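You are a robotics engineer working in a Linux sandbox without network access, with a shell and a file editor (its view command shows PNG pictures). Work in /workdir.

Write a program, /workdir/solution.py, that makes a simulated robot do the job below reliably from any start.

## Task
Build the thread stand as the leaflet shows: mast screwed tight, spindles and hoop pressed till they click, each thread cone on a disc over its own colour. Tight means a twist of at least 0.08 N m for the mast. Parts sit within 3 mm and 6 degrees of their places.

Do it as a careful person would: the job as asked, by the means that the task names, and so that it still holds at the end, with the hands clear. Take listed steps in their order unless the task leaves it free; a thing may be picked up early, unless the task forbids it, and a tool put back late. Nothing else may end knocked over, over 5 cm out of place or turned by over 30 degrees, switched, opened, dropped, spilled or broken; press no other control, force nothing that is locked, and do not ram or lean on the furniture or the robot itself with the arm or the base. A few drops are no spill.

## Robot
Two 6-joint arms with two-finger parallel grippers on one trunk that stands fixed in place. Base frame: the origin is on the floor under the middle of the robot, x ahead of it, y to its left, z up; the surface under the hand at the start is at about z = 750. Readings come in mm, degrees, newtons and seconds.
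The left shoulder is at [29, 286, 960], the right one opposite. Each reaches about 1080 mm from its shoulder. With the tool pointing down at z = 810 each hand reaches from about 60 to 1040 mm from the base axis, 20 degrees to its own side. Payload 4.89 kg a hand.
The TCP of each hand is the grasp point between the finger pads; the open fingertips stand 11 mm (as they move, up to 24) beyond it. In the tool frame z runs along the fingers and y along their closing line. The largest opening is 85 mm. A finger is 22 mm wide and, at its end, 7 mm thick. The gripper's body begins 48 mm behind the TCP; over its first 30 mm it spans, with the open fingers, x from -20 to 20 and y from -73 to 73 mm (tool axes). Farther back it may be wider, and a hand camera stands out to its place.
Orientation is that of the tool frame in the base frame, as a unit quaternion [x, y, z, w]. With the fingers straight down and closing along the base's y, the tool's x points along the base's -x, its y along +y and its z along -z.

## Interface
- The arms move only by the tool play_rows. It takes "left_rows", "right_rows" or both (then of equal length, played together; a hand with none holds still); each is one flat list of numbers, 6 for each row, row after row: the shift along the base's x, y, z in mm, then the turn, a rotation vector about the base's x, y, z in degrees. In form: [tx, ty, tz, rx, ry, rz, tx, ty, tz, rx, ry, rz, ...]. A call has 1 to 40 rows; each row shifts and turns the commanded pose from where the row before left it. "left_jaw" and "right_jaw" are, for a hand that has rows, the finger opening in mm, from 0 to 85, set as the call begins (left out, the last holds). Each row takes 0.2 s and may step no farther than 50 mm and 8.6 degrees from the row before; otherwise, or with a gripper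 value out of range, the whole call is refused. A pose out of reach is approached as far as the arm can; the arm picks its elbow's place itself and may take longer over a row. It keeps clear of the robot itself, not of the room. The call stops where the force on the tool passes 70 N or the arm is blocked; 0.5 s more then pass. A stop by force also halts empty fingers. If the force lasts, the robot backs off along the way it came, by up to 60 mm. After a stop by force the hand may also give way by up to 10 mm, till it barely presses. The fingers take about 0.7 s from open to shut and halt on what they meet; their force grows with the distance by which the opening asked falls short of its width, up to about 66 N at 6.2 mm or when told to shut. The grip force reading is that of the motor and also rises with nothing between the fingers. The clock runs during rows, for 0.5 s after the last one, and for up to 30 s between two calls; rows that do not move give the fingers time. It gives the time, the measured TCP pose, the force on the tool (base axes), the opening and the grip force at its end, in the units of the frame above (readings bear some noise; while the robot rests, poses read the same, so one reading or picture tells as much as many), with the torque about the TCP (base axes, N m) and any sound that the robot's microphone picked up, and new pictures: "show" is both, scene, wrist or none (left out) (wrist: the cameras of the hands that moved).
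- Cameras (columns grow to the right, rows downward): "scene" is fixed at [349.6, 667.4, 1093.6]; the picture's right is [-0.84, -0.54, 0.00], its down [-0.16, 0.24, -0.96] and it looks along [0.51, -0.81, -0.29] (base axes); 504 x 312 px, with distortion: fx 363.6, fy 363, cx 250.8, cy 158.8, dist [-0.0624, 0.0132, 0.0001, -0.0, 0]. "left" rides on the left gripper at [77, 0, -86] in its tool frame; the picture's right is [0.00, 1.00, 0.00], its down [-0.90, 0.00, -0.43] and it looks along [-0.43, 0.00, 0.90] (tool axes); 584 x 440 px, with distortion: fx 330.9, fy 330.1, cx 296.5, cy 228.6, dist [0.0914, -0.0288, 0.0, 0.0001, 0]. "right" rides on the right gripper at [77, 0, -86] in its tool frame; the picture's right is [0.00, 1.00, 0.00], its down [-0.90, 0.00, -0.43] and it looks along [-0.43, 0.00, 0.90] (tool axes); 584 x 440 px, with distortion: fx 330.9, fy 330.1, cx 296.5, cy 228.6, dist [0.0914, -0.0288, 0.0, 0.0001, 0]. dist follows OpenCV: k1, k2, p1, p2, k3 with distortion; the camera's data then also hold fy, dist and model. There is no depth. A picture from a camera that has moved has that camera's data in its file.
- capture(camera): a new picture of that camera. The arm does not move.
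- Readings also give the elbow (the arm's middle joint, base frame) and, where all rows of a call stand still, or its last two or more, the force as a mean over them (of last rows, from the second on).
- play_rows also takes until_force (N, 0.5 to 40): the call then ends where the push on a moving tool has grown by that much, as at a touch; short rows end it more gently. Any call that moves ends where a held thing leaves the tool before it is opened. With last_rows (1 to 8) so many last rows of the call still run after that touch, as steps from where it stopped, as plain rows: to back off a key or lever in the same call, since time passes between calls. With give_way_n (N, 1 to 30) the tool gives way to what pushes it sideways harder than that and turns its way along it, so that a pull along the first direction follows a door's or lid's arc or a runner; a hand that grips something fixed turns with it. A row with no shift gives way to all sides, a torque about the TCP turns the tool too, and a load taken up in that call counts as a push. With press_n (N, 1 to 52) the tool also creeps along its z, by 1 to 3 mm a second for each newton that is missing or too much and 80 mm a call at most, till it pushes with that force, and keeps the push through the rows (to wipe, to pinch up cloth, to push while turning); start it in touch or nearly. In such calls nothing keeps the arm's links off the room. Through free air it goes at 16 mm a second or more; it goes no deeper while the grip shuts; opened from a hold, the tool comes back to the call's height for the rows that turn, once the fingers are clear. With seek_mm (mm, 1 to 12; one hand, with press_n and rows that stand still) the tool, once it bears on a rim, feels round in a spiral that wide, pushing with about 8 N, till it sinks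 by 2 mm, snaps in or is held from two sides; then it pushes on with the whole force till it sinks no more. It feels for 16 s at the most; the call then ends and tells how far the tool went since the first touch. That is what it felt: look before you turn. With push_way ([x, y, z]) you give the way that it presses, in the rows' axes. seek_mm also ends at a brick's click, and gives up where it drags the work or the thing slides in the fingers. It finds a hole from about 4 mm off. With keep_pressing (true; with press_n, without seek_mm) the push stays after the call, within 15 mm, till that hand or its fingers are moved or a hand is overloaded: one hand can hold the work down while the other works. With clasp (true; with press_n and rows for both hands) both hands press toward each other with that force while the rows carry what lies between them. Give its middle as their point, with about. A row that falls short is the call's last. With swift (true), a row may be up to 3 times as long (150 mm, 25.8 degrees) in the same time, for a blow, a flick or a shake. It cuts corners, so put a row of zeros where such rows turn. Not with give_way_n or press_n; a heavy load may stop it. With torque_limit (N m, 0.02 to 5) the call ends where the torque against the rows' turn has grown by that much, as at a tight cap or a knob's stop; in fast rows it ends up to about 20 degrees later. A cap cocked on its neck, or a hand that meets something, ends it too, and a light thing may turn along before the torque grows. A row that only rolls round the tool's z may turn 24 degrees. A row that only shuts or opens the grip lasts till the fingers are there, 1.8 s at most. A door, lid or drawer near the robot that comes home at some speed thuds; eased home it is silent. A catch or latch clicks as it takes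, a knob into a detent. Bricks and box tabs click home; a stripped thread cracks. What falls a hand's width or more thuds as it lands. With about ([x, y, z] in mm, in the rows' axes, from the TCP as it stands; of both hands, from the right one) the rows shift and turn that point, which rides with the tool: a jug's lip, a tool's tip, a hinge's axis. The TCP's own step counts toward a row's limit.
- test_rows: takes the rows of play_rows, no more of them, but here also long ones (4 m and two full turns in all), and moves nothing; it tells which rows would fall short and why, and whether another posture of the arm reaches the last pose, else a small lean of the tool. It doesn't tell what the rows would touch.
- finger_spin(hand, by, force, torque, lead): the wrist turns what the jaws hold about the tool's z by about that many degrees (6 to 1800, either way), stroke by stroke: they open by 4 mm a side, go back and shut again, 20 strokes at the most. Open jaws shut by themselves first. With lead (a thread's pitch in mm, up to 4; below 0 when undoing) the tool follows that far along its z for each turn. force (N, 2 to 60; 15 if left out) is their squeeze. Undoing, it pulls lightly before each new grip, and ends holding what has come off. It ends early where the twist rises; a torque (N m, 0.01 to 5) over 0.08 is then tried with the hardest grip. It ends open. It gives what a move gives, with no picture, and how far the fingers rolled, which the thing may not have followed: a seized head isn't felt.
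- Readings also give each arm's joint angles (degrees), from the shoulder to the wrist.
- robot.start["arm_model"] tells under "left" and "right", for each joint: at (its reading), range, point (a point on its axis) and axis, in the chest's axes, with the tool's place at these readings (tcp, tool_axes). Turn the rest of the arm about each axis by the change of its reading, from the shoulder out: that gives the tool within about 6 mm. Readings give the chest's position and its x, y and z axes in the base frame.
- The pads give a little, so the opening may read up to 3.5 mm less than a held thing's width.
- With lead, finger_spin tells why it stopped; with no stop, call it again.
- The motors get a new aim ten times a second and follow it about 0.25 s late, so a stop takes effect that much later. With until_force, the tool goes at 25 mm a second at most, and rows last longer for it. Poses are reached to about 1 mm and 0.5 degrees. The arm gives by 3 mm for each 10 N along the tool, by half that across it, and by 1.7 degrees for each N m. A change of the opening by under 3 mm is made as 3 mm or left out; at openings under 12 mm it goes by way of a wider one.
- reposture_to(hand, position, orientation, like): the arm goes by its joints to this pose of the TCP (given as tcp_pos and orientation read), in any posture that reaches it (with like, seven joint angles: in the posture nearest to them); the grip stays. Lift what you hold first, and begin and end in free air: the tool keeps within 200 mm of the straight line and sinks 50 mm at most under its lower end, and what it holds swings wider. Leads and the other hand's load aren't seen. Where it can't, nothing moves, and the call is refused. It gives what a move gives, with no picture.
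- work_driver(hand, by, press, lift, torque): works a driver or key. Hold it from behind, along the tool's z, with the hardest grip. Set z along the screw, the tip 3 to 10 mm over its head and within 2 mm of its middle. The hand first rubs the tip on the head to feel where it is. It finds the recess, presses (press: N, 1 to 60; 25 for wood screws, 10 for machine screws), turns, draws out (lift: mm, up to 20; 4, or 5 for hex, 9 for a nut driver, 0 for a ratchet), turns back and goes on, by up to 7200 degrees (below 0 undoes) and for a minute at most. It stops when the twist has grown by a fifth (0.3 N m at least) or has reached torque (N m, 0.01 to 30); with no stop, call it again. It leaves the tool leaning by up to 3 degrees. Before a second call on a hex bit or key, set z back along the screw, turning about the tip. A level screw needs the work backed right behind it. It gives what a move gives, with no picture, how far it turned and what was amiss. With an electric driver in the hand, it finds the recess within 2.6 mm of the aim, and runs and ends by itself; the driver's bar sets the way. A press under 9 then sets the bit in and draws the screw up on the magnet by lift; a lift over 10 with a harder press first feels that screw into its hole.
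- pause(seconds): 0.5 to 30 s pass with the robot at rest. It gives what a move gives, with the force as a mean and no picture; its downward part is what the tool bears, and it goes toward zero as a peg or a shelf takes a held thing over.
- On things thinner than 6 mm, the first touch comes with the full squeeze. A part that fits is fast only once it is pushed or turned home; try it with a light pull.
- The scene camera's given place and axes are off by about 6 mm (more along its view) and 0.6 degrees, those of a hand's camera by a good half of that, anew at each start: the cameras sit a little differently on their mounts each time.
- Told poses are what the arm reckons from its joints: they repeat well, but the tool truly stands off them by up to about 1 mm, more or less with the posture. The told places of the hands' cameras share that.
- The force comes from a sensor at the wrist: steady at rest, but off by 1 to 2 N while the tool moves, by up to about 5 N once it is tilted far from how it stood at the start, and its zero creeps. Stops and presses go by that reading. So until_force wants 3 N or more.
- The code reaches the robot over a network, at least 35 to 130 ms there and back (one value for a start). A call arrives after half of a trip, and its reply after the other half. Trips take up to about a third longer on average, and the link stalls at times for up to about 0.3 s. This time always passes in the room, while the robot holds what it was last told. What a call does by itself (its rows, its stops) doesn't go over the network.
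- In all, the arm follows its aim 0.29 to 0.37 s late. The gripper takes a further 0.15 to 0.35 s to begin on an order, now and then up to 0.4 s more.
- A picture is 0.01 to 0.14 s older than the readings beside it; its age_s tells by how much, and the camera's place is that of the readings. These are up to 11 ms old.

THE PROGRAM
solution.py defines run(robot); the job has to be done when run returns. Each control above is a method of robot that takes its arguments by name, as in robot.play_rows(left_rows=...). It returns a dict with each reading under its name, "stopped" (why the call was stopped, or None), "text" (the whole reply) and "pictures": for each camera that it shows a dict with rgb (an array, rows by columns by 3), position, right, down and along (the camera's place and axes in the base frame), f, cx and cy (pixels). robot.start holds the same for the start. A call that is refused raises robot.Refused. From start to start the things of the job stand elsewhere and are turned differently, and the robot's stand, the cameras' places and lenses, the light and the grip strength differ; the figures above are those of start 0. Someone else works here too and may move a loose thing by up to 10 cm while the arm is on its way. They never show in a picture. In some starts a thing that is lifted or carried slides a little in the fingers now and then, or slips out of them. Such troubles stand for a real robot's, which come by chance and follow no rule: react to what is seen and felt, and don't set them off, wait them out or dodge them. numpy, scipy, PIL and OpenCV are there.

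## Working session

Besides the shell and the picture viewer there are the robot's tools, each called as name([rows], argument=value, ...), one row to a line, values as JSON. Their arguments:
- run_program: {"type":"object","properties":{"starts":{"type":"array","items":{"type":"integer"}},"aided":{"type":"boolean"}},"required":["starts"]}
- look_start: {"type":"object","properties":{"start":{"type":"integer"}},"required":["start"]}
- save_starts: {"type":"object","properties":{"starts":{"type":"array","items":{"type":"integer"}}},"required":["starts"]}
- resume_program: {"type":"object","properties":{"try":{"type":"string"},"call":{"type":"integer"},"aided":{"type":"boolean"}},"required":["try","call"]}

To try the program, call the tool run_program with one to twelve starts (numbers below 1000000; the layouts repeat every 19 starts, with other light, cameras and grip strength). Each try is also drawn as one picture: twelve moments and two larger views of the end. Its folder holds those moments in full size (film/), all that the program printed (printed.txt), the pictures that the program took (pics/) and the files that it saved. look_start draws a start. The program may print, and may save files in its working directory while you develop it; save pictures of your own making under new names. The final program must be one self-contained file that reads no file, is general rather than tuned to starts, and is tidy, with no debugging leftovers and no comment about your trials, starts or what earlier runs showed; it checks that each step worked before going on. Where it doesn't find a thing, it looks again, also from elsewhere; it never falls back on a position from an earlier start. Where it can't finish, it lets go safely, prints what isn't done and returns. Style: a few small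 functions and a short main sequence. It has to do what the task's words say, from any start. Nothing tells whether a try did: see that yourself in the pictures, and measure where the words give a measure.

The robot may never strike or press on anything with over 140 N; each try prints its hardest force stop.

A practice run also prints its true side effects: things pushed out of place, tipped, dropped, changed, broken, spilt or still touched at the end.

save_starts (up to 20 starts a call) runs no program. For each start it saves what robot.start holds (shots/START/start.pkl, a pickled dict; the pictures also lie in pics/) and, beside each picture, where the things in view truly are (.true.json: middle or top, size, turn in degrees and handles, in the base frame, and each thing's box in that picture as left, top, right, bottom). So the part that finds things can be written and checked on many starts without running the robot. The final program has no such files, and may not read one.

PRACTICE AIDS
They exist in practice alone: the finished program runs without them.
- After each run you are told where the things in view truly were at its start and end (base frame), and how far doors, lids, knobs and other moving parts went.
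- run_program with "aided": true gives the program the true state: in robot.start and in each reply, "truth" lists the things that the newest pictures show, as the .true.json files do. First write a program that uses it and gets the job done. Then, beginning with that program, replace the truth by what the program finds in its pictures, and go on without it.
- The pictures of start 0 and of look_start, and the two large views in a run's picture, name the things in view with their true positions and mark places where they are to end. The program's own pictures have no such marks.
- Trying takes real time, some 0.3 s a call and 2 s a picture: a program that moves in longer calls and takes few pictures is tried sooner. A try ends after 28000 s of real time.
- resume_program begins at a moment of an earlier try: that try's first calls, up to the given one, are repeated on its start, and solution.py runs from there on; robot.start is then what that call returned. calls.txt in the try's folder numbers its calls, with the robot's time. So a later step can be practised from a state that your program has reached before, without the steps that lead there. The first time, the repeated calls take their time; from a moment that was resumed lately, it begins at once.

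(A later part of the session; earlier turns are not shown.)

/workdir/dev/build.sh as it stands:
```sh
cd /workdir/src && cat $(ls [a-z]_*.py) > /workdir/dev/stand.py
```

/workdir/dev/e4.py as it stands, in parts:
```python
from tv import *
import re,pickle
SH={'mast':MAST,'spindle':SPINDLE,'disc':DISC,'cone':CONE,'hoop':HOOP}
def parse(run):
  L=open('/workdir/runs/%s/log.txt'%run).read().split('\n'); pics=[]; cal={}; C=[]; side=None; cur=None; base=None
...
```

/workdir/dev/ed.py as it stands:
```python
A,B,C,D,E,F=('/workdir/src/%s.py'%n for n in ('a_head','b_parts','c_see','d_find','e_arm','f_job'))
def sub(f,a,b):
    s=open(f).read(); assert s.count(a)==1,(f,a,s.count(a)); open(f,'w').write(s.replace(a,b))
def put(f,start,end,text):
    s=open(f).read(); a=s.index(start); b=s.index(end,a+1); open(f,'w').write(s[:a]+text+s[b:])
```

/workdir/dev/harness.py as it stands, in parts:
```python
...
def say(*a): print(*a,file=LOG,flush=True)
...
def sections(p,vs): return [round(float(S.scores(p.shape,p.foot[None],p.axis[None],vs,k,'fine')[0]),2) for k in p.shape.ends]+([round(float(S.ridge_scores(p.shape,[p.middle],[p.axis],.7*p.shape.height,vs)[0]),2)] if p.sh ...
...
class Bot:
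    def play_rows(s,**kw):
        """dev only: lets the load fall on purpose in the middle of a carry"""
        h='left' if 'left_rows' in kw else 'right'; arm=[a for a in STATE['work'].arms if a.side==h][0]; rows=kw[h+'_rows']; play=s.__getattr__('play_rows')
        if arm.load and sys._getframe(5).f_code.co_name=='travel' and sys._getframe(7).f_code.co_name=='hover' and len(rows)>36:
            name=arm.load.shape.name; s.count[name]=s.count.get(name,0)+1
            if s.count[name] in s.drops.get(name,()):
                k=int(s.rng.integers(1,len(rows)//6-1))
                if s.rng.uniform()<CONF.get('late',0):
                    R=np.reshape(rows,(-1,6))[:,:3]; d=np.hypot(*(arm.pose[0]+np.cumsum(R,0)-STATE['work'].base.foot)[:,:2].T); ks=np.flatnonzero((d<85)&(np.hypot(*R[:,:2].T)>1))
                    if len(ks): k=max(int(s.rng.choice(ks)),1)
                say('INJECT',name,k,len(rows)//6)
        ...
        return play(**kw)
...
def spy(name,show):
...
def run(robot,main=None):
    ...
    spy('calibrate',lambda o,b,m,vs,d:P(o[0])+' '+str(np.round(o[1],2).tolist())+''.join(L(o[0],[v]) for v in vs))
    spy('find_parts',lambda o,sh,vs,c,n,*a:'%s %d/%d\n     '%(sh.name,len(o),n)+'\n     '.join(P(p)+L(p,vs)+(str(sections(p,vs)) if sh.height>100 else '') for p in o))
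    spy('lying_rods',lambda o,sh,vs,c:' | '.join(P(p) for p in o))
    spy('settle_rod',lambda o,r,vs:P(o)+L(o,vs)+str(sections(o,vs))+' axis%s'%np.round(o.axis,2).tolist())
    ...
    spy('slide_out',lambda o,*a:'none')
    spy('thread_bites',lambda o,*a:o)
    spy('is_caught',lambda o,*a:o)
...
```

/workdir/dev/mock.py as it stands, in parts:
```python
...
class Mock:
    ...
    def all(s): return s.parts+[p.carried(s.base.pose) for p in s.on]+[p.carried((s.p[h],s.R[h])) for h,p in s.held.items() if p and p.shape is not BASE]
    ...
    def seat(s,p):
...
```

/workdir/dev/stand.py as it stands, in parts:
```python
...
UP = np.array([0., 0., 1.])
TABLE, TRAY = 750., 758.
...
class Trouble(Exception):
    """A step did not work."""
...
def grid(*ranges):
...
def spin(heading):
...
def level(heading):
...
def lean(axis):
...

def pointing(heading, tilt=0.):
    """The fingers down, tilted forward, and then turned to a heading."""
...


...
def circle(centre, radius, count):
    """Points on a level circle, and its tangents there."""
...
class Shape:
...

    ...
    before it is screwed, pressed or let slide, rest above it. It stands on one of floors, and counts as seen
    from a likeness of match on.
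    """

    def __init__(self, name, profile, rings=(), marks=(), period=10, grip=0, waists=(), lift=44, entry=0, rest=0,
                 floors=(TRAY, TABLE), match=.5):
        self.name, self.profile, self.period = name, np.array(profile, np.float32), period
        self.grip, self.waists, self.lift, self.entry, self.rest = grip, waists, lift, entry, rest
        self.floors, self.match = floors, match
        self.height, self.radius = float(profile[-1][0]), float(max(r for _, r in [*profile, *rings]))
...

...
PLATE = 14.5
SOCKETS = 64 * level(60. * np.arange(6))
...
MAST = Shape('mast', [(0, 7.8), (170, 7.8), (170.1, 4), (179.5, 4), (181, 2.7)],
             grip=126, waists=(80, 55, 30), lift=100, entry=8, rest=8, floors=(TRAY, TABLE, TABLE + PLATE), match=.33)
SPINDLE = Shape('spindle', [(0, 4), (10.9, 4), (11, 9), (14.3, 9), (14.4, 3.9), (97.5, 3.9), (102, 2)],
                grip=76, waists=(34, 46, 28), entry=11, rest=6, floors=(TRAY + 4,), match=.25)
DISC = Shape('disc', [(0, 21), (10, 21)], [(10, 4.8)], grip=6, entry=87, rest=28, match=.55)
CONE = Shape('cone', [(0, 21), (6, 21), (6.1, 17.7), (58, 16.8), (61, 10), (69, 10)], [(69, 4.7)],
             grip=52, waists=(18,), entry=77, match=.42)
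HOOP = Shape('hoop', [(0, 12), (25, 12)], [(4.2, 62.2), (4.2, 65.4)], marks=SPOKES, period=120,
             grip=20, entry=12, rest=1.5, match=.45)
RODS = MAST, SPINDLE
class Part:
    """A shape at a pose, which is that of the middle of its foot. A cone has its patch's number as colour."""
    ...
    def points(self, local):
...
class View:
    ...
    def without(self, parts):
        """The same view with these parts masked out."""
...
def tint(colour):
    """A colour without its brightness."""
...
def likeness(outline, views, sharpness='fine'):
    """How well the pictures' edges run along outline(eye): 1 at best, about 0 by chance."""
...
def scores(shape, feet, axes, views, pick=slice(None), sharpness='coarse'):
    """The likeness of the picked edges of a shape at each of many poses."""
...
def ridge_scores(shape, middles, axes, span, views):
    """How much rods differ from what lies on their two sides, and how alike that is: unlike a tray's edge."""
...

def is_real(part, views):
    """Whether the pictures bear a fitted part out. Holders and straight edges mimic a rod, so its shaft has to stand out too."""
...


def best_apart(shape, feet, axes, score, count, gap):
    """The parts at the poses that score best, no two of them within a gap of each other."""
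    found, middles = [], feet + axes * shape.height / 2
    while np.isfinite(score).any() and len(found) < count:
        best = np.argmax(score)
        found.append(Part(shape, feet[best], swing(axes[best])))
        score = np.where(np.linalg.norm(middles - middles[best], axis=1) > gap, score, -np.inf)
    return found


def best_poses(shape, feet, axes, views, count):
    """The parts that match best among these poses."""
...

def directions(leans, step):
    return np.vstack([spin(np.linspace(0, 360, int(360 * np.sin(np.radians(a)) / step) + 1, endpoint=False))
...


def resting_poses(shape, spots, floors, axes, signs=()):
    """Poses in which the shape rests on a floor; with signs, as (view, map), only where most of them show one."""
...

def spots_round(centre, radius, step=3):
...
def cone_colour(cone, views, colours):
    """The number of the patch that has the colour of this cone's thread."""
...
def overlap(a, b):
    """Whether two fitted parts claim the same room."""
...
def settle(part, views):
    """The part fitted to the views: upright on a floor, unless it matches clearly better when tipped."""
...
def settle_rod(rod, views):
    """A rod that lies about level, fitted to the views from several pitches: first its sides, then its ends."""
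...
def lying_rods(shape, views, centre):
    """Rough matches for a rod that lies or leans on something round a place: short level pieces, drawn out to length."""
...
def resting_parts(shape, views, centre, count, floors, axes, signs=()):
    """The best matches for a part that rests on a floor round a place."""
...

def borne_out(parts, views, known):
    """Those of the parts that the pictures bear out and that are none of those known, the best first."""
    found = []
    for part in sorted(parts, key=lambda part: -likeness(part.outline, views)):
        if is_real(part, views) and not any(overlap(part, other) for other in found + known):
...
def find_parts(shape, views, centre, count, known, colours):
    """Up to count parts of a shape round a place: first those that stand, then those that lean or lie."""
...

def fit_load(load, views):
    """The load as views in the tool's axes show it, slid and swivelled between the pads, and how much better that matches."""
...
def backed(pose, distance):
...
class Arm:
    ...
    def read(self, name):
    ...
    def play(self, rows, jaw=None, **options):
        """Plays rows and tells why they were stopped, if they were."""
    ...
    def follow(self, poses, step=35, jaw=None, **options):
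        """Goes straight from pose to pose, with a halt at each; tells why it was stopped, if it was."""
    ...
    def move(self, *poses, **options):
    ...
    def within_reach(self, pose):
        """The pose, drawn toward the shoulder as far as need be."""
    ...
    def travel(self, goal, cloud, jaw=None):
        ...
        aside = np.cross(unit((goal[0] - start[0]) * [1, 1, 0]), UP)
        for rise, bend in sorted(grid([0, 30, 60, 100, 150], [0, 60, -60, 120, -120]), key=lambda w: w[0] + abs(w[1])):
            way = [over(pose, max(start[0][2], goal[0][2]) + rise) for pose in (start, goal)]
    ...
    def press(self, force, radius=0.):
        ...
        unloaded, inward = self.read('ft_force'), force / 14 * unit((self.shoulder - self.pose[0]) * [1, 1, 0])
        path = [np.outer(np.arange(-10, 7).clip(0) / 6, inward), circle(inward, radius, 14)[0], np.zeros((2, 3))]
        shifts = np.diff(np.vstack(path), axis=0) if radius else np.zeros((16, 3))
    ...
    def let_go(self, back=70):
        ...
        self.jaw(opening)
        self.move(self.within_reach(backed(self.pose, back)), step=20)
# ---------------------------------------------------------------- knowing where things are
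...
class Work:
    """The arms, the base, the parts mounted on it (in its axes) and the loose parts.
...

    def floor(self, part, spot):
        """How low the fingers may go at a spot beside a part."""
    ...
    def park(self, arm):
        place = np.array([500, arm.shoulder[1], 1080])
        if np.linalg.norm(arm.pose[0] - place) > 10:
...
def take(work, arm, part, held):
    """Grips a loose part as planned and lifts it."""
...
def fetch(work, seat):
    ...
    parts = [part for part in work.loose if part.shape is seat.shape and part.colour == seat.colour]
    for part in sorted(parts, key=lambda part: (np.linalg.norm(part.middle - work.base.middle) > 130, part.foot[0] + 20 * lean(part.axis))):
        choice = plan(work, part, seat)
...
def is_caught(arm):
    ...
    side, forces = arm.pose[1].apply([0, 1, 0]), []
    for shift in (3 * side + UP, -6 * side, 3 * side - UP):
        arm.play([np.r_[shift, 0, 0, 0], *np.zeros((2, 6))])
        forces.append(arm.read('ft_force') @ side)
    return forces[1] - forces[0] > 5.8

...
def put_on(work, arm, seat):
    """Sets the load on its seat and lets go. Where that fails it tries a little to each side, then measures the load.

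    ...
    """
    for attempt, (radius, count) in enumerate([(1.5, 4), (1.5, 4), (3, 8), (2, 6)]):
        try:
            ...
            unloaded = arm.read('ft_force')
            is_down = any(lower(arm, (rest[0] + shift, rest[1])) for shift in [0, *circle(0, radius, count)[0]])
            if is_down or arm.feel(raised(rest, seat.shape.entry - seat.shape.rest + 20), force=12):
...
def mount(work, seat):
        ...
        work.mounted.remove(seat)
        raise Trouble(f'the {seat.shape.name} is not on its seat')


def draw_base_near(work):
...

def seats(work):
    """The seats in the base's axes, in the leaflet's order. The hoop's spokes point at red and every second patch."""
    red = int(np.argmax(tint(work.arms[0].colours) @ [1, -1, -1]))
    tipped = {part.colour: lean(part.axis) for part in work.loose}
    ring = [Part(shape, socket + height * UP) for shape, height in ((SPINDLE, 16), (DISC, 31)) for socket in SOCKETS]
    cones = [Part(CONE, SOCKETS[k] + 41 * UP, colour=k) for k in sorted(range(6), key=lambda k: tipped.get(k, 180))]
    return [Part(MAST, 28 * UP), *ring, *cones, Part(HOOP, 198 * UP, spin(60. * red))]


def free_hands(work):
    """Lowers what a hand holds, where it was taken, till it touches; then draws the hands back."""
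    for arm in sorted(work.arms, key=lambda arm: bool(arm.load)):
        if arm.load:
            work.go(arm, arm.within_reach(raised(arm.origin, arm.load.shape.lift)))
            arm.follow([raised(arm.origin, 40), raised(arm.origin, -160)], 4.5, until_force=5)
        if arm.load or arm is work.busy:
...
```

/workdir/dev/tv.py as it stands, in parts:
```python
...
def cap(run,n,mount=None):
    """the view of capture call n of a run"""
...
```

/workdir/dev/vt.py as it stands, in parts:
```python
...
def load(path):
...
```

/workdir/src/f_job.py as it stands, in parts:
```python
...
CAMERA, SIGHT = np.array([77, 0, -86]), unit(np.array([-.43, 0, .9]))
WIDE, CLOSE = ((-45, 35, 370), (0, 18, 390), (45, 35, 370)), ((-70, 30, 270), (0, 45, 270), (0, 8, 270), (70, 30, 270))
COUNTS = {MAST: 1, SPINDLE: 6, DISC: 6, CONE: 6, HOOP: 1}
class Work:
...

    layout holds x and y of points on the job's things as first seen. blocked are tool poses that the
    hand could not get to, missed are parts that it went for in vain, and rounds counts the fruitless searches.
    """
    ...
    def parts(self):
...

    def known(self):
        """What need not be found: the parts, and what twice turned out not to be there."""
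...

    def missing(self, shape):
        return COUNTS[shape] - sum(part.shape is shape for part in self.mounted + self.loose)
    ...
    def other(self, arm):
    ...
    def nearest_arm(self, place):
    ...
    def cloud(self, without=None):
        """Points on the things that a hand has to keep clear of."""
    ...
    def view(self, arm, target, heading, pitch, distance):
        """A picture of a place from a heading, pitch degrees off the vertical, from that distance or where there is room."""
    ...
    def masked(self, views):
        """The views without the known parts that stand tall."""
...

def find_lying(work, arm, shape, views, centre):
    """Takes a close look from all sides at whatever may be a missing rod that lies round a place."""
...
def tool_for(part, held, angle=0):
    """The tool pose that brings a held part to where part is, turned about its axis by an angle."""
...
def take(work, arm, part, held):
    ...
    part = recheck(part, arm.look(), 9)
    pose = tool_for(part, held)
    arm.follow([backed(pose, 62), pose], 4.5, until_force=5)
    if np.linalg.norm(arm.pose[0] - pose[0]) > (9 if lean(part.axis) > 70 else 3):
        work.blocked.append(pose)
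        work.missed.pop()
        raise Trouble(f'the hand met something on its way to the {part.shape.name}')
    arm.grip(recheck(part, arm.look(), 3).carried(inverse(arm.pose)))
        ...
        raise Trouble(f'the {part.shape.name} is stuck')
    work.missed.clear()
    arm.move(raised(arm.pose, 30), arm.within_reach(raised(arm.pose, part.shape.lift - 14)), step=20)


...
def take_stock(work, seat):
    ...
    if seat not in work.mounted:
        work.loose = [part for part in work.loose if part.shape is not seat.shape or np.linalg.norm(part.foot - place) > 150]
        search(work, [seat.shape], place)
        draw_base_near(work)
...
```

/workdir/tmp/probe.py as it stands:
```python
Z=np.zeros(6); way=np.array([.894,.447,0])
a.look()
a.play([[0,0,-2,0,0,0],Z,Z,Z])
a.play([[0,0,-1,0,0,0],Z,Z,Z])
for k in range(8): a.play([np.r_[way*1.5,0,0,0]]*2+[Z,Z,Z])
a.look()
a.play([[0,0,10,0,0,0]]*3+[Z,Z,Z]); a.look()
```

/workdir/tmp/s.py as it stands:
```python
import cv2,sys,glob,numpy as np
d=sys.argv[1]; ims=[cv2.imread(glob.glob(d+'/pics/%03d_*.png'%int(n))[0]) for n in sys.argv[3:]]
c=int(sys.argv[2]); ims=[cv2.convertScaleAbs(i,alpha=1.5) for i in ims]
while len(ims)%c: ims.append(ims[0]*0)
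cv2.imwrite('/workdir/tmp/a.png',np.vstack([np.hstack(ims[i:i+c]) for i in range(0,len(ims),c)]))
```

```bash
cd /workdir; cat > tmp/e.py <<'E'
import sys; sys.path.insert(0,'/workdir/dev')
from ed import *
# moving
sub(E,"key=lambda w: w[0] + abs(w[1])):","key=lambda w: w[0] + abs(w[1]) - w[1] * aside[0] / 3):")
sub(E,"""        path = [np.outer(np.arange(-10, 7).clip(0) / 6, inward), circle""","""        self.play([[0, 0, -force / 24, 0, 0, 0]] * 4)
        path = [np.outer(np.arange(-10, 7).clip(0) / 6, inward), circle""")
sub(E,"self.move(self.within_reach(backed(self.pose, back)), step=20)","self.follow([self.within_reach(backed(self.pose, back))], step=20)")
sub(F,"np.array([500, arm.shoulder[1], 1080])","np.array([420, arm.shoulder[1], 1170])")
# placing
sub(F,"(3 * side + UP, -6 * side, 3 * side - UP)","(3 * side + 2.5 * UP, -6 * side, 3 * side - 2.5 * UP)")
sub(F,"forces[0] > 5.8","forces[0] > 4.5")
sub(F,"[(1.5, 4), (1.5, 4), (3, 8), (2, 6)]","[(0, 0), (1.5, 4), (1.5, 4), (3, 8), (2, 6)]")
sub(F,"Where that fails it tries a little to each side, then measures the load.","Where that fails it measures the load and tries a little to each side too.")
sub(F,"for shift in [0, *circle(0, radius, count)[0]])","for shift in [0, *(radius * level(360 * k / count) for k in range(count))])")
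# order
sub(F,"""key=lambda part: (np.linalg.norm(part.middle - work.base.middle) > 130, part.foot[0] + 20 * lean(part.axis))):""","""key=lambda part: (not work.is_at_base(part), np.linalg.norm(part.foot - work.base.foot) + 20 * lean(part.axis))):""")
sub(F,"""    def floor(self, part, spot):""","""    def is_at_base(self, part):
        return np.linalg.norm(part.middle - self.base.middle) < 130

    def floor(self, part, spot):""")
put(F,"def seats(work):","def free_hands",'''def seats(work):
    """The seats in the base's axes, in the leaflet's order. The hoop's spokes point at red and every second patch.

    Of each kind the far ones come first, so that nothing is carried over its like; cones that lie come last.
    """
    red = int(np.argmax(tint(work.arms[0].colours) @ [1, -1, -1]))
    is_lying = {part.colour: lean(part.axis) > 45 for part in work.loose}
    from_left = np.argsort(-work.base.points(SOCKETS)[:, 1]).tolist()
    spindles = [Part(SPINDLE, SOCKETS[k] + 16 * UP) for k in from_left]
    discs = [Part(DISC, SOCKETS[k] + 31 * UP) for k in from_left[::-1]]
    cones = [Part(CONE, SOCKETS[k] + 41 * UP, colour=k) for k in sorted(from_left[::-1], key=lambda k: is_lying.get(k, True))]
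    return [Part(MAST, 28 * UP), *spindles, *discs, *cones, Part(HOOP, 198 * UP, spin(60. * red))]


''')
# finding
sub(D,"""    found, middles = [], feet + axes * shape.height / 2
""","""    found = []
""")
sub(D,"np.linalg.norm(middles - middles[best], axis=1) > gap","np.linalg.norm(feet - feet[best], axis=1) > gap")
sub(D,"no two of them within a gap of each other","no two feet within a gap of each other")
E
dev/py tmp/e.py; sh dev/build.sh; for r in 172 174; do grep -nE -B3 -m1 '^find_parts cone 1/1|^find_parts cone [0-9]/[0-9]$' runs/036_start$r/log.txt | cut -c1-100 | head -0; done; dev/v '036_start172' 'plan cone1\[62' 0 14 0 110 | grep -v disc; dev/v '036_start174' 'plan cone0\[999' 0 6 0 110; grep -n 'def cases' -A25 dev/p2.py | head -5; sed -n 1,30p dev/t3.py | cut -c1-200
```

```text
 #351 t926 l rows=12 jaw=85.0 [591.7 33.6 1055.9] h0 l2 F [0.7 0.6 0.4] w 85.2 0.0 
#352 check_base True base[717.8 32.6 750.0] l0 h29 err[-0.2 -0.4 0.0] m0.46 
 #353 t930 l rows=14 jaw=85.0 [639.1 277.8 1021.2] h-45 l10 F [0.7 0.7 0.1] w 85.2 0.1 
#354  #355 t934 l rows=14 jaw=85.0 [668.8 190.7 1065.3] h-0 l7 F [0.9 0.2 0.3] w 85.2 0.1 
#356  #357 t937 l rows=14 jaw=85.0 [639.6 103.8 1021.0] h45 l9 F [0.5 0.8 0.5] w 85.2 0.2 
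#358 find_parts cone 4/4
 cone2[757.3 258.0 758.0] l0 h0 err[0.3 -0.0 0.5] m0.73
 cone4[774.5 187.3 758.0] l0 h0 err[0.5 -0.7 0.5] m0.71
 cone5[702.6 188.1 758.0] l0 h0 err[-0.4 0.1 0.5] m0.65
 cone1[620.4 228.0 773.3] l84 h-8 err[1.1 -0.2 1.1] m0.51 (5.5s)
plan cone1[620.4 228.0 773.3] l84 h-8 err[1.1 -0.2 1.1] -> left held [18.0 0.0 11.2] t90 side 
 #385 t1109 r rows=14 jaw=85.0 [773.4 -89.8 1065.8] h-0 l7 F [0.0 0.7 0.5] w 85.2 0.1 
#386  #387 t1112 r rows=14 jaw=85.0 [742.6 -176.0 1020.7] h45 l9 F [-0.6 0.3 1.2] w 85.2 0.0 
#388 find_parts cone 1/1
 cone0[999.1 -96.3 770.8] l79 h-6 err[-2.1 -0.8 9.2] m0.46 (103.1s)
plan cone0[999.1 -96.3 770.8] l79 h-6 err[-2.1 -0.8 9.2] -> right held [18.0 0.0 15.3] t90 side 
6:def cases(sh,n,seed=0,rmax=75):
7-  rng=np.random.default_rng(seed)
8-  for trial in range(n):
9-    w=Work(R); w.base=Part(BASE,[710,rng.uniform(-60,60),750],spin(rng.uniform(0,360))); w.layout=np.array([[480,-380],[900,380]]); k=int(rng.integers(0,6))
10-    w.mounted=[Part(MAST,28*UP)]+[Part(SPINDLE,s+16*UP) for s in (SOCKETS[:k] if sh is SPINDLE else SOCKETS)]
from tv import *
import re
def surveys(pat):
    for f in sorted(glob.glob('/workdir/runs/%s/log.txt'%pat)):
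        run=f.split('/')[-2]; N=[]; done=set()
        for l in open(f):
            m=re.search(r'#(\d+) picture',l)
            if m: N.append(int(m.group(1)))
            m=re.match(r'calibrate base\[(.*?)\] l0 h(-?\d+)',l)
            if m: base=Part(BASE,np.array(m.group(1).split(),float),spin(float(m.group(2)))); cal=N[-4:]
            m=re.match(r'find_parts (disc|mast)',l)
            if m and m.group(1) not in done: done.add(m.group(1)); yield run,m.group(1),N[-3:],base,cal
def err(p,V):
    T=[t for v in V for t in v.truth if p.shape.name in t['name'].split()[-1]]
    if not T: return np.zeros(3),0
    t=min(T,key=lambda t:np.linalg.norm(t['centre']-p.middle)); return p.middle-t['centre'],t['tilt']
if __name__=='__main__':
  for run,kind,N,base,cal in list(surveys(os.environ.get('RUNS','01[034]*')))[int(sys.argv[1])::2]:
    V=[cap(run,n) for n in N]; col=patch_colours(base,[cap(run,n,V[0].picture is None or None) for n in cal]); known=[]; t=time.time(); out=''
    for sh,n in ((DISC,6),(CONE,6)) if kind=='disc' else ((MAST,1),(SPINDLE,6),(HOOP,1)):
        if sh.name not in sys.argv[2:]: continue
        F=find_parts(sh,[v.without([p for p in known if p.shape.height>50 and sh in RODS]) for v in V],base.foot+[-60,235 if kind=='disc' else -225,0],n,known,col); known+=F
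        out+=' %s %d m%.2f'%(sh.name,len(F),min([likeness(p.outline,V) for p in F]+[1]))+(' r%.2f'%min([ridge_scores(sh,[p.middle],[p.axis],.7*sh.height,V)[0] for p in F]+[1]) if sh in RODS else '')
        for p in F:
            e,tl=err(p,V)
            if (np.linalg.norm(e)>2.5 and not 45<np.linalg.norm(e)<65) or lean(p.axis)>1 or tl>2: out+=' [e%s l%.0f true%d m%.2f]'%(e.round(1),lean(p.axis),tl,likeness(p.outline,V))
    if out: print(run[4:],int(run[9:])%19,out,'%.0fs'%(time.time()-t))
```

```bash
cd /workdir; cat > tmp/q.py <<'E'
import sys; sys.path.insert(0,'/workdir/dev')
from tv import *
for run,N,c in (('036_start172',(354,356,358),[625,228,772]),('036_start174',(384,386,388),[1000,-100,771])):
    vs=[cap(run,n) for n in N]; T=min((t for v in vs for t in v.truth if 'thread cone' in t['name']),key=lambda t:np.linalg.norm(np.array(t['centre'])-c)); print(T)
    m=np.array(T['centre']); t=time.time()
    poses=resting_poses(CONE,spots_round(m,40),(TABLE,TRAY,TABLE+PLATE),directions((20,35,50,65,80,93),14))
    P=[settle(p,vs) for p in best_poses(CONE,*poses,vs,6)]
    for p in P: print(p.middle-m,p.axis,round(float(likeness(p.outline,vs)),2))
    print(time.time()-t)
E
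dev/py tmp/q.py
```

```text
{'name': 'blue thread cone', 'centre': [650.0, 213.0, 776.0], 'size': [42.0, 40.0, 69.0], 'yaw': -113.0, 'tilt': 93, 'foot_top_z': [746.0, 807.0]}
[-0.2   0.43  0.07] [-0.9   0.44 -0.07] 0.54
[ 1.05 -0.19  1.03] [ 0.89 -0.44  0.09] 0.51
[ 0.33 -1.08  3.81] [ 0.88 -0.46  0.06] 0.5
[-0.82 -7.2   7.  ] [ 0.94 -0.26  0.2 ] 0.4
[4.65 4.81 7.42] [ 0.78 -0.6   0.19] 0.36
[ 8.05 -5.77  7.53] [ 0.84 -0.27  0.47] 0.34
4.054932355880737
{'name': 'cream thread cone', 'centre': [1006.0, -129.0, 768.0], 'size': [42.0, 40.0, 69.0], 'yaw': 11.0, 'tilt': 94, 'foot_top_z': [739.0, 798.0]}
[-3.47 -2.24  5.85] [ 0.14 -0.97  0.2 ] 0.45
[ 0.16 -0.06 -0.23] [-0.16  0.98 -0.1 ] 0.5
[-8.73 -1.46 14.65] [ 0.35 -0.93 -0.03] 0.42
[-9.22  0.39 11.97] [-0.11  0.99 -0.09] 0.4
[30.31 18.27 35.85] [0.67 0.16 0.73] 0.25
[ 4.68 -2.41  7.82] [-0.09 -0.99  0.14] 0.34
3.7286388874053955
```

```bash
cd /workdir; cat > tmp/e.py <<'E'
import sys; sys.path.insert(0,'/workdir/dev')
from ed import *
put(D,"def borne_out","def fit_load","")
put(D,"def is_real","def best_apart",'''def is_real(part, views, leniency):
    """Whether the pictures bear a fitted part out. Holders and straight edges mimic a rod, so its shaft has to stand out too."""
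    shape, match = part.shape, likeness(part.outline, views)
    if shape not in RODS:
        return match + leniency > shape.match
    ridge = ridge_scores(shape, [part.middle], [part.axis], .7 * shape.height, views)[0]
    if lean(part.axis) > 45:
        return match + leniency > shape.match + .09 and match + ridge / 2 + 2 * leniency > 1.9 * shape.match
    shaft = scores(shape, [part.foot], [part.axis], views, shape.shaft, 'fine')[0]
    return match > shape.match and shaft > .33 and (lean(part.axis) < 2 or ridge > .15)


''')
put(F,"    def known(self):","    def missing(self",'''    def is_known(self, part):
        """Whether a match is a known part, a socket, or what twice turned out not to be there."""
        phantoms = [missed for missed in self.missed if sum(overlap(missed, other) for other in self.missed) > 1]
        sockets = [Part(CONE, self.base.points(socket)) for socket in SOCKETS if part.shape is SPINDLE and lean(part.axis) < 45]
        return any(overlap(part, other) for other in self.parts() + phantoms + sockets)

    def could_be(self, part):
        """Beyond the job's things, where the leaflet shows its likeness, a part can only stand or lie flat."""
        if self.layout is None or lean(part.axis) < 3:
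            return True
        is_among = (part.middle[:2] > self.layout.min(0) - 25).all() and (part.middle[:2] < self.layout.max(0) + 25).all()
        return is_among or (abs(lean(part.axis) - 92) < 12 and part.cloud()[:, 2].min() < TABLE + 6)

    def admit(self, parts, views, colours):
        """Takes those matches for loose parts that the pictures bear out, the best first; less strictly after fruitless searches."""
        for part in sorted(parts, key=lambda part: -likeness(part.outline, views)):
            if self.missing(part.shape) and not self.is_known(part) and self.could_be(part) and is_real(part, views, .035 * self.rounds):
                part.colour = cone_colour(part, views, colours) if part.shape is CONE else None
                if part.colour is None or part.colour not in [other.colour for other in self.parts()]:
                    self.loose.append(part)

''')
put(F,"def find_lying","def survey",'''def find_parts(work, arm, shape, views, centre):
    """Finds missing parts of a shape round a place: first those that stand, then those that lean."""
    work.admit(resting_parts(shape, views, centre, work.missing(shape), shape.floors, UP[None]), views, arm.colours)
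    floors = shape.floors if shape in RODS else (TABLE, TRAY, TABLE + PLATE)
    for colour in set(range(6)) - {part.colour for part in work.parts()} if shape is CONE else [None]:
        if work.missing(shape):
            signs = [(view, view.signs(None if colour is None else arm.colours[colour])) for view in views]
            count = work.missing(shape) if colour is None else 1
            work.admit(resting_parts(shape, views, centre, count, floors, shape.leanings, signs), views, arm.colours)


def find_lying(work, arm, shape, views, centre):
    """Takes a close look from all sides at whatever may be a missing rod that lies round a place."""
    for rod in lying_rods(shape, views, centre):
        if work.missing(shape) and not work.is_known(rod):
            close = work.masked(work.views(arm, rod.middle, CLOSE))
            work.admit([settle_rod(rod, close)], close, arm.colours)


def search(work, shapes, place):
    """Looks at a place, and then at others ever farther off, till all loose parts of these shapes are known."""
    others = work.base.foot + grid([-100, 120], [-440, -220, 0, 220, 440], [0])
    for centre in [place, *sorted(others, key=lambda other: np.linalg.norm(other - place))]:
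        arm = work.nearest_arm(centre)
        views = work.views(arm, centre + [30, 0, 40], WIDE) if any(map(work.missing, shapes)) else None
        for shape in filter(work.missing, shapes):
            find_parts(work, arm, shape, work.masked(views) if shape in RODS else views, centre)
        for shape in filter(work.missing, filter(RODS.__contains__, shapes)):
            find_lying(work, arm, shape, work.masked(views), centre)
        if not any(map(work.missing, shapes)):
            return
    work.missed, work.rounds = [], work.rounds + 1


''')
sub(F,"""WIDE, CLOSE = ((-45, 35, 370), (0, 18, 390), (45, 35, 370)), ((-70, 30, 270), (0, 45, 270), (0, 8, 270), (70, 30, 270))""",
"""WIDE = (-45, 35, 370), (0, 18, 390), (45, 35, 370)
CLOSE = (-100, 28, 250), (-45, 38, 250), (0, 45, 270), (0, 8, 250), (45, 38, 250), (100, 28, 250)""")
# leanings
sub(B,"""    from a likeness of match on.
""","""    from a likeness of match on. leanings are the axes at which it is sought when it does not stand upright.
""")
sub(B,"floors=(TRAY, TABLE), match=.5):","floors=(TRAY, TABLE), match=.5, leanings=None):")
sub(B,"self.floors, self.match = floors, match","self.floors, self.match, self.leanings = floors, match, leanings")
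sub(B,"match=.33)","match=.33,\n             leanings=directions((3, 6), 3))")
sub(B,"match=.25)","match=.25, leanings=directions((7, 14, 21), 6))")
sub(B,"match=.55)","match=.55,\n             leanings=directions((0, 15, 30, 50), 15))")
sub(B,"match=.42)","match=.42, leanings=directions((20, 35, 50, 65, 80, 93), 14))")
sub(B,"match=.45)","match=.45, leanings=directions((7, 14), 6))")
s=open(D).read(); a=s.index("def directions"); b=s.index("def resting_poses"); d=s[a:b]; open(D,'w').write(s[:a]+s[b:])
sub(A,"def pointing",d.replace("step):\n",'step):\n    """Axes all round, about step degrees apart, at each of these leans."""\n',1)+"def pointing")
# a grasp that failed is not tried the same way again
sub(F,"""    pose = tool_for(part, held)
    arm.follow([backed""","""    pose = tool_for(part, held)
    work.blocked.append(pose)
    arm.follow([backed""")
sub(F,"""        work.blocked.append(pose)
        work.missed.pop()
""","""        work.missed.pop()
""")
sub(F,"""    work.missed.clear()
""","""    work.missed.clear()
    work.blocked.pop()
""")
sub(F,"""blocked are tool poses that the
    hand could not get to, missed are""","""blocked are tool poses at which a
    grasp failed, missed are""")
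sub(F,"""        work.loose = [part for part in work.loose if part.shape is not seat.shape or np.linalg.norm(part.foot - place) > 150]
""","""        work.loose = [part for part in work.loose if part.shape is not seat.shape or np.linalg.norm(part.foot - place) > 150]
""")
E
dev/py tmp/e.py; sh dev/build.sh; grep -n "rounds" src/f_job.py; cat dev/mock.py | head -80 | cut -c1-180
```

```text
13:    grasp failed, missed are parts that it went for in vain, and rounds counts the fruitless searches.
18:        self.busy, self.base, self.layout, self.rounds = self.arms[0], None, None, 0
40:            if self.missing(part.shape) and not self.is_known(part) and self.could_be(part) and is_real(part, views, .035 * self.rounds):
99:        aside = (0, 20, -20)[self.rounds % 3]
176:    work.missed, work.rounds = [], work.rounds + 1
308:    """Finds out how the load sits in the fingers, from pictures against several backgrounds."""
622:            if work.rounds > 3:
"""dev only: a kinematic stand-in for the robot, to catch plain errors offline. usage: mock.py layout [drop-at-nth-carry] [seed]"""
import sys,os,json,pickle,glob; sys.path.insert(0,'/workdir/dev')
lay=int(sys.argv[1]); DROP=int(sys.argv[2]) if len(sys.argv)>2 else -1; SEED=int(sys.argv[3]) if len(sys.argv)>3 else 0
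os.makedirs('/workdir/tmp/m%d_%d_%d'%(lay,DROP,SEED),exist_ok=True); os.chdir('/workdir/tmp/m%d_%d_%d'%(lay,DROP,SEED))
import numpy as np, cv2, harness; cv2.setNumThreads(1)
from stand import *
rng=np.random.default_rng(SEED)
NAMES=['green','cream','red','blue','purple','yellow']; COL=[(45,110,55),(200,190,165),(165,40,40),(35,80,165),(100,45,135),(190,160,35)]
class Mock:
    class Refused(Exception): pass
    def __init__(s):
        st=pickle.load(open('/workdir/shots/%d/start.pkl'%lay,'rb')); T={}
        for f in glob.glob('/workdir/shots/%d/pics/*.true.json'%lay):
            d=json.load(open(f)); d=d if isinstance(d,list) else [v for v in d.values() if isinstance(v,list)][0]
            for t in d: T[t['name'],tuple(t['centre'])]=t
        s.parts=[]
        for t in T.values():
            c=np.array(t['centre'])
            if 'base' in t['name']: s.base=Part(BASE,[*c[:2],750],spin(t['yaw']))
            elif 'spindle' in t['name']: s.parts+=[Part(SPINDLE,[c[0]+d,c[1],762]) for d in (0,55)]
            else:
                sh=DISC if 'disc' in t['name'] else CONE; ax=UP
                if t['tilt']: ax=turn(t['tilt']*level((185. if t['tilt']>80 else 170. if sh is CONE or c[1]>250 else 0.)+(180 if t['tilt']>80 else 0))).apply(UP)
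                s.parts.append(Part(sh,c-ax*sh.height/2,swing(ax),None if sh is DISC else NAMES.index(t['name'].split()[0])))
        m=np.mean([p.foot for p in s.parts if p.shape is SPINDLE],0); l=np.median([p.foot for p in s.parts if p.shape in(DISC,CONE)],0)
        s.parts+=[Part(MAST,[m[0]+92.5,m[1],758]),Part(HOOP,[m[0]-150+rng.uniform(-20,20),m[1]+rng.uniform(-80,85),758],spin(rng.uniform(0,120)))]
        s.trays=[(m[0]-200,m[0]+125,m[1]-95,m[1]+95),(l[0]-150,l[0]+150,l[1]-100,l[1]+100)]
        s.p={h:np.array(st[h+'_tcp_pos'],float) for h in('left','right')}; s.R={h:Rot.from_quat(st[h+'_orientation']) for h in s.p}; s.w={h:85. for h in s.p}; s.ask=dict(s.w)
        s.held={h:None for h in s.p}; s.t=0; s.on=[]; s.carries=0; s.st=st; s.minroom=99
        s.start={**st,**s.reply()}; s.arm={h:Arm(s,h) for h in s.p}
    def all(s): return s.parts+[p.carried(s.base.pose) for p in s.on]+[p.carried((s.p[h],s.R[h])) for h,p in s.held.items() if p and p.shape is not BASE]
    def reply(s,stopped=None,text=''):
        r={'clock':s.t,'stopped':stopped,'text':text+('stopped: '+stopped if stopped else '')}
        for h in s.p: r.update({h+'_tcp_pos':s.p[h].round(1).tolist(),h+'_orientation':s.R[h].as_quat().tolist(),h+'_ft_force':[0,0,0],h+'_moment':[0,0,0],h+'_grip_width':s.w[h],h+
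        return r
    def seat(s,p):
        l=p.carried(inverse(s.base.pose)); z={MAST:36,HOOP:199.5,SPINDLE:22,DISC:31,CONE:41}.get(p.shape)
        for c in ([np.zeros(3)] if p.shape in(MAST,HOOP) else SOCKETS):
            if np.hypot(*(l.foot-c)[:2])<2.5 and lean(l.axis)<8: return Part(p.shape,c+z*UP,spin(heading_of(l.rotation*pointing(0))),p.colour)
    def floor(s,p):
        return 764.5 if np.hypot(*(p.middle-s.base.foot)[:2])<100 else 758 if any(a<p.middle[0]<b and c<p.middle[1]<d for a,b,c,d in s.trays) else 750
    def jaw(s,h,w):
        pose=s.p[h],s.R[h]; s.ask[h]=w
        if s.held[h] and w>s.w[h]:
            p=s.held[h].carried(pose); s.held[h]=None
            if any(s.held.values()): pass
            elif p.shape is BASE: s.base=Part(BASE,[*p.foot[:2],750],spin(heading_of(p.rotation*pointing(0))))
            elif s.seat(p): s.on.append(s.seat(p))
            else: s.parts.append(p.moved(np.r_[0,0,s.floor(p)-p.cloud()[:,2].min(),0,0,0]) if p.shape is not SPINDLE or lean(p.axis)>20 else p); harness.say('MOCK set down',harness
        elif not s.held[h] and w<s.w[h]:
            for p in s.parts+[s.base]+[q.carried((s.p[k],s.R[k])) for k,q in s.held.items() if q]:
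                l=p.carried(inverse(pose)); q=l.points(np.outer(np.arange(15 if p is s.base else 0,p.shape.height+.1),UP))
                ok=(np.abs(q[:,0])<11)&(np.abs(q[:,1])<s.w[h]/2)&(q[:,2]<fingertip(p.shape.width))&(q[:,2]>-12)
                if ok.sum()>2 and w<p.shape.width<s.w[h]:
                    s.held[h]=l.moved(np.r_[0,-q[ok,1].mean(),0,0,0,0]); s.w[h]=float(p.shape.width)
                    if p is not s.base: s.parts=[x for x in s.parts if x is not p]; s.carries+=1; s.dropat=rng.uniform(1,6)+s.t if s.carries==DROP else 1e9
                    return
        if not s.held[h]: s.w[h]=max(w,16.) if any(p.shape is MAST for p in s.on) and np.linalg.norm(s.p[h]-s.base.foot-190*UP)<10 and w>0 else w
    def play_rows(s,seek_mm=None,until_force=None,press_n=None,about=None,push_way=None,torque_limit=None,**kw):
        h='left' if 'left_rows' in kw else 'right'; rows=np.reshape(kw[h+'_rows'],(-1,6))
        if len(rows)>40 or np.linalg.norm(rows[:,:3],axis=1).max()>50 or np.linalg.norm(rows[:,3:],axis=1).max()>8.6: raise s.Refused('rows')
        if h+'_jaw' in kw: s.jaw(h,kw[h+'_jaw'])
        s.t+=.5
        if press_n: return s.reply(text='heard: snap' if press_n>20 else '')
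        if until_force and s.w[h]==0 and not s.held[h]: return s.reply('touch')
        a=None if about is None else s.R[h].inv().apply(about)
        for r in rows:
            s.t+=.2; R=turn(r[3:])*s.R[h]; p=s.p[h]+r[:3]
            if a is not None: p=p+s.R[h].apply(a)-R.apply(a)
            st=np.linalg.norm(s.arm[h].wrist(p,R)[0]-s.arm[h].shoulder)
            if st>815: return s.reply('out of reach')
            c=s.held[h] and s.held[h].carried((p,R))
            if c and c.shape is not BASE and until_force:
                low=(s.seat(c).foot[2]+750-c.foot[2]) if s.seat(c) else s.floor(c)-c.cloud()[:,2].min()
                if r[2]<0 and low>0: s.p[h]=p+low*UP; return s.reply('touch')
                if r[2]>0 and c.shape is MAST and s.seat(c): return s.reply('touch')
            s.p[h],s.R[h]=p,R
            if c and c.shape is BASE: s.base=c
            if c and c.shape is not BASE and s.t>s.dropat and not s.seat(c):
                s.held[h]=None; s.w[h]=s.ask[h]; ax=UP if c.shape in(DISC,HOOP) else level(rng.uniform(0,360))
```

```bash
cd /workdir; cat > tmp/e.py <<'E'
import sys; sys.path.insert(0,'/workdir/dev')
from ed import *
sub(F,"""        arm = work.nearest_arm(centre)
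        views = work.views(arm, centre + [30, 0, 40], WIDE) if any(map(work.missing, shapes)) else None
""","""        if not any(map(work.missing, shapes)):
            return
        arm = work.nearest_arm(centre)
        views = work.views(arm, centre + [30, 0, 40], WIDE)
""")
sub(F,"""        if not any(map(work.missing, shapes)):
            return
    work.missed, work""","""    work.missed, work""")
sub(F,"""        raise Trouble(f'the {seat.shape.name} is not on its seat')
""","""        raise Trouble(f'the {seat.shape.name} is not on its seat')
    work.rounds = 0
""")
H='/workdir/dev/harness.py'
put(H,"    spy('find_parts'","    spy('lying_rods'","""    admit=S.Work.admit
    def admit_(w,parts,vs,col):
        n=len(w.loose); admit(w,parts,vs,col)
        for p in w.loose[n:]: say('found',P(p)+L(p,vs)+(str(sections(p,vs)) if p.shape.height>100 else ''))
    S.Work.admit=admit_
    spy('find_parts',lambda o,w,a,sh,vs,c:'%s missing %d at %s round %d'%(sh.name,w.missing(sh),c[:2],w.rounds))
""")
T='/workdir/dev/t3.py'
sub(T,"        F=find_parts(sh,[v.without([p for p in known if p.shape.height>50 and sh in RODS]) for v in V],base.foot+[-60,235 if kind=='disc' else -225,0],n,known,col); known+=F",
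"        w=Work(R); w.base=base; w.loose=list(known); a=w.arms[0]; a.colours=col; find_parts(w,a,sh,w.masked(V) if sh in RODS else V,base.foot+[-60,235 if kind=='disc' else -225,0]); F=w.loose[len(known):]; known+=F")
sub(T,"import re\n","import re,pickle\nclass R: start=pickle.load(open('/workdir/shots/0/start.pkl','rb'))\n")
E
dev/py tmp/e.py; sh dev/build.sh; echo '{}' > dev/conf.json; nproc; (RUNS='03[56]*' dev/py dev/t3.py 0 disc cone mast spindle hoop > tmp/o0.txt 2>&1 &  RUNS='03[56]*' dev/py dev/t3.py 1 disc cone mast spindle hoop > tmp/o1.txt 2>&1; wait); cat tmp/o0.txt tmp/o1.txt | cut -c1-200
```

```text
2
start150 17  disc 6 m0.81 cone 6 m0.70 7s
start153 1  disc 6 m0.78 cone 6 m0.70 7s
start157 5  disc 6 m0.81 [e[-0.2  0.7  0.8] l17 true15 m0.88] cone 6 m0.59 7s
start161 9  disc 6 m0.80 cone 6 m0.66 7s
start164 12  disc 6 m0.73 cone 6 m0.57 6s
start168 16  disc 6 m0.80 cone 6 m0.69 6s
start171 0  disc 6 m0.75 cone 6 m0.64 7s
start172 1  disc 6 m0.76 cone 6 m0.66 7s
start173 2  disc 6 m0.82 cone 6 m0.56 [e[0.3 0.2 1.5] l96 true93 m0.56] 11s
start174 3  disc 6 m0.83 cone 6 m0.66 7s
start175 4  disc 6 m0.82 [e[-0.9  0.8  1.1] l17 true15 m0.84] cone 6 m0.64 7s
start176 5  disc 6 m0.80 [e[ 0.1  0.1 -0.4] l16 true15 m0.84] cone 6 m0.58 7s
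start177 6  disc 6 m0.79 cone 6 m0.66 7s
start178 7  disc 6 m0.82 cone 6 m0.67 [e[ 0.3 -0.1  1.1] l37 true38 m0.67] 10s
start150 17  mast 1 m0.45 r0.36 spindle 6 m0.41 r0.22 hoop 1 m0.65 [e[0. 0. 0.] l5 true0 m0.65] 7s
start153 1  mast 1 m0.49 r0.62 spindle 6 m0.35 r0.27 [e[-0.7  6.3  0. ] l0 true0 m0.36] [e[0.3 6.4 0. ] l0 true0 m0.36] [e[-1.4  6.   0. ] l0 true0 m0.36] hoop 1 m0.61 8s
start157 5  mast 1 m0.41 r0.26 spindle 6 m0.37 r0.26 hoop 1 m0.77 [e[0. 0. 0.] l9 true0 m0.77] 8s
start161 9  mast 1 m0.41 r0.40 spindle 6 m0.40 r0.24 hoop 1 m0.82 7s
start164 12  mast 1 m0.42 r0.19 spindle 6 m0.37 r0.29 hoop 1 m0.78 7s
start168 16  mast 1 m0.41 r0.52 spindle 6 m0.40 r0.22 hoop 1 m0.71 8s
start171 0  mast 1 m0.44 r0.51 spindle 6 m0.41 r0.22 hoop 1 m0.72 7s
start172 1  mast 1 m0.55 r0.64 spindle 6 m0.35 r0.27 hoop 1 m0.65 [e[0. 0. 0.] l7 true0 m0.65] 7s
start173 2  mast 1 m0.45 r0.53 spindle 6 m0.38 r0.23 hoop 1 m0.69 8s
start174 3  mast 1 m0.50 r0.58 spindle 6 m0.41 r0.32 hoop 1 m0.79 8s
start175 4  mast 1 m0.49 r0.55 spindle 6 m0.35 r0.33 hoop 1 m0.80 8s
start176 5  mast 1 m0.40 r0.26 spindle 6 m0.35 r0.27 hoop 1 m0.75 [e[0. 0. 0.] l9 true0 m0.75] 8s
start177 6  mast 1 m0.40 r0.45 spindle 6 m0.35 r0.29 hoop 1 m0.77 8s
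start178 7  mast 1 m0.49 r0.58 spindle 6 m0.48 r0.30 hoop 1 m0.79 8s
```

```bash
cd /workdir; (timeout 560 dev/py dev/mock.py 3 4 1 > tmp/o0.txt 2>&1 & timeout 560 dev/py dev/mock.py 2 15 2 > tmp/o1.txt 2>&1; wait); tail -n 8 tmp/o0.txt tmp/o1.txt | cut -c1-220
```

```text
==> tmp/o0.txt <==
t271 Trouble: the fingers did not get hold of the spindle.
t835 The stand is built.
layout 3 4 1 parts 20 mounted 20 OK sim 842 tight 24

==> tmp/o1.txt <==
t715 Trouble: there is no cone to be had.
t841 Trouble: there is no cone to be had.
t892 Trouble: the cone is not where it was.
t956 Trouble: the cone is not where it was.
t1102 Trouble: there is no cone to be had.
t1226 Trouble: there is no cone to be had.
t1226 Not mounted: cone, cone, cone, cone, cone, hoop.
layout 2 15 2 parts 20 mounted 14 FAIL sim 1234 tight 24
```

```bash
cd /workdir; grep -E 'MOCK|PRINT|^found cone|^plan cone|find_parts cone' tmp/m2_15_2/log.txt | sed 's/  */ /g' | cut -c1-140 | sed -n '7,36p'; grep -E 'MOCK|PRINT|^found spindle|^plan spindle' tmp/m3_4_1/log.txt | sed 's/  */ /g' | cut -c1-140 | sed -n '9,18p'
```

```text
find_parts cone missing 0 at [659.0 135.0] round 0 (4.7s)
MOCK room 0.8131303787231445
MOCK room 0.8131303787231445
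MOCK room 0.8131303787231445
MOCK room 0.8131303787231445
MOCK room 0.8131303787231445
MOCK room 0.8131303787231445
MOCK room 0.20092010498046875
MOCK room 0.20092010498046875
MOCK room 0.20092010498046875
MOCK room 0.20092010498046875
MOCK room 0.20092010498046875
MOCK room 0.20092010498046875
MOCK room 0.20092010498046875
MOCK room 0.20092010498046875
MOCK room 0.20092010498046875
MOCK room 0.20126724243164062
MOCK room 0.20126724243164062
MOCK room 0.20126724243164062
MOCK room 0.20126724243164062
MOCK room 0.20126724243164062
MOCK room 0.20126724243164062
MOCK room 0.20126724243164062
MOCK room 0.20126724243164062
MOCK room 0.20126724243164062
plan cone4[776.5 150.0 758.0] l0 h0 -> left held [ 7.2 -0.0 62.7] t8 
plan cone5[704.7 217.8 758.0] l0 h0 -> left held [ 0.0 0.0 63.2] t0 
MOCK dropped cone5[691.1 147.7 778.7] l90 h0 [0.4 0.9 0.0]
PRINT Trouble: the cone slipped out of the fingers.
found cone2[776.6 218.0 758.0] l0 h0 m0.87
MOCK room 0.7231473922729492
MOCK room 0.7231473922729492
MOCK room 0.7231473922729492
MOCK room 0.7231473922729492
plan spindle[ 765.0 -250.1 762.0] l0 h-0 -> right held [ 0.0 -0.0 88.5] t0 
plan spindle[ 819.9 -250.1 762.0] l0 h0 -> right held [-0.0 0.0 88.5] t0 
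plan spindle[ 765.0 -300.0 762.0] l0 h0 -> right held [ 0.0 0.0 88.5] t0 
MOCK dropped spindle[ 788.7 -233.7 766.5] l90 h0 [-0.2 -1.0 0.0]
PRINT Trouble: the fingers did not get hold of the spindle.
found spindle[ 819.9 -350.0 762.0] l0 h0 m0.70[0.77, 0.42, 0.79]
```

```bash
cd /workdir; cat > tmp/e.py <<'E'
import sys; sys.path.insert(0,'/workdir/dev')
from ed import *
H='/workdir/dev/harness.py'
sub(H,"=='hover' and len(rows)>36:","=='hover' and len(rows)>36 and not STATE.get('handed'):")
sub(H,"    spy('thread_bites'","""    take=S.take
    def take_(w,a,p,h): STATE['handed']=S.lean(p.axis)>5 or not any(np.hypot(*(p.foot[:2]-w.layout).T).min()<25 for _ in [0]); return take(w,a,p,h)
    S.take=take_
    spy('thread_bites'""")
E
dev/py tmp/e.py; echo '{"shapes":["mast","spindle"],"drop":{"spindle":[2,5]},"late":0.25,"limit":1700,"seed":5}' > dev/conf.json
```

```text
(no output)
```

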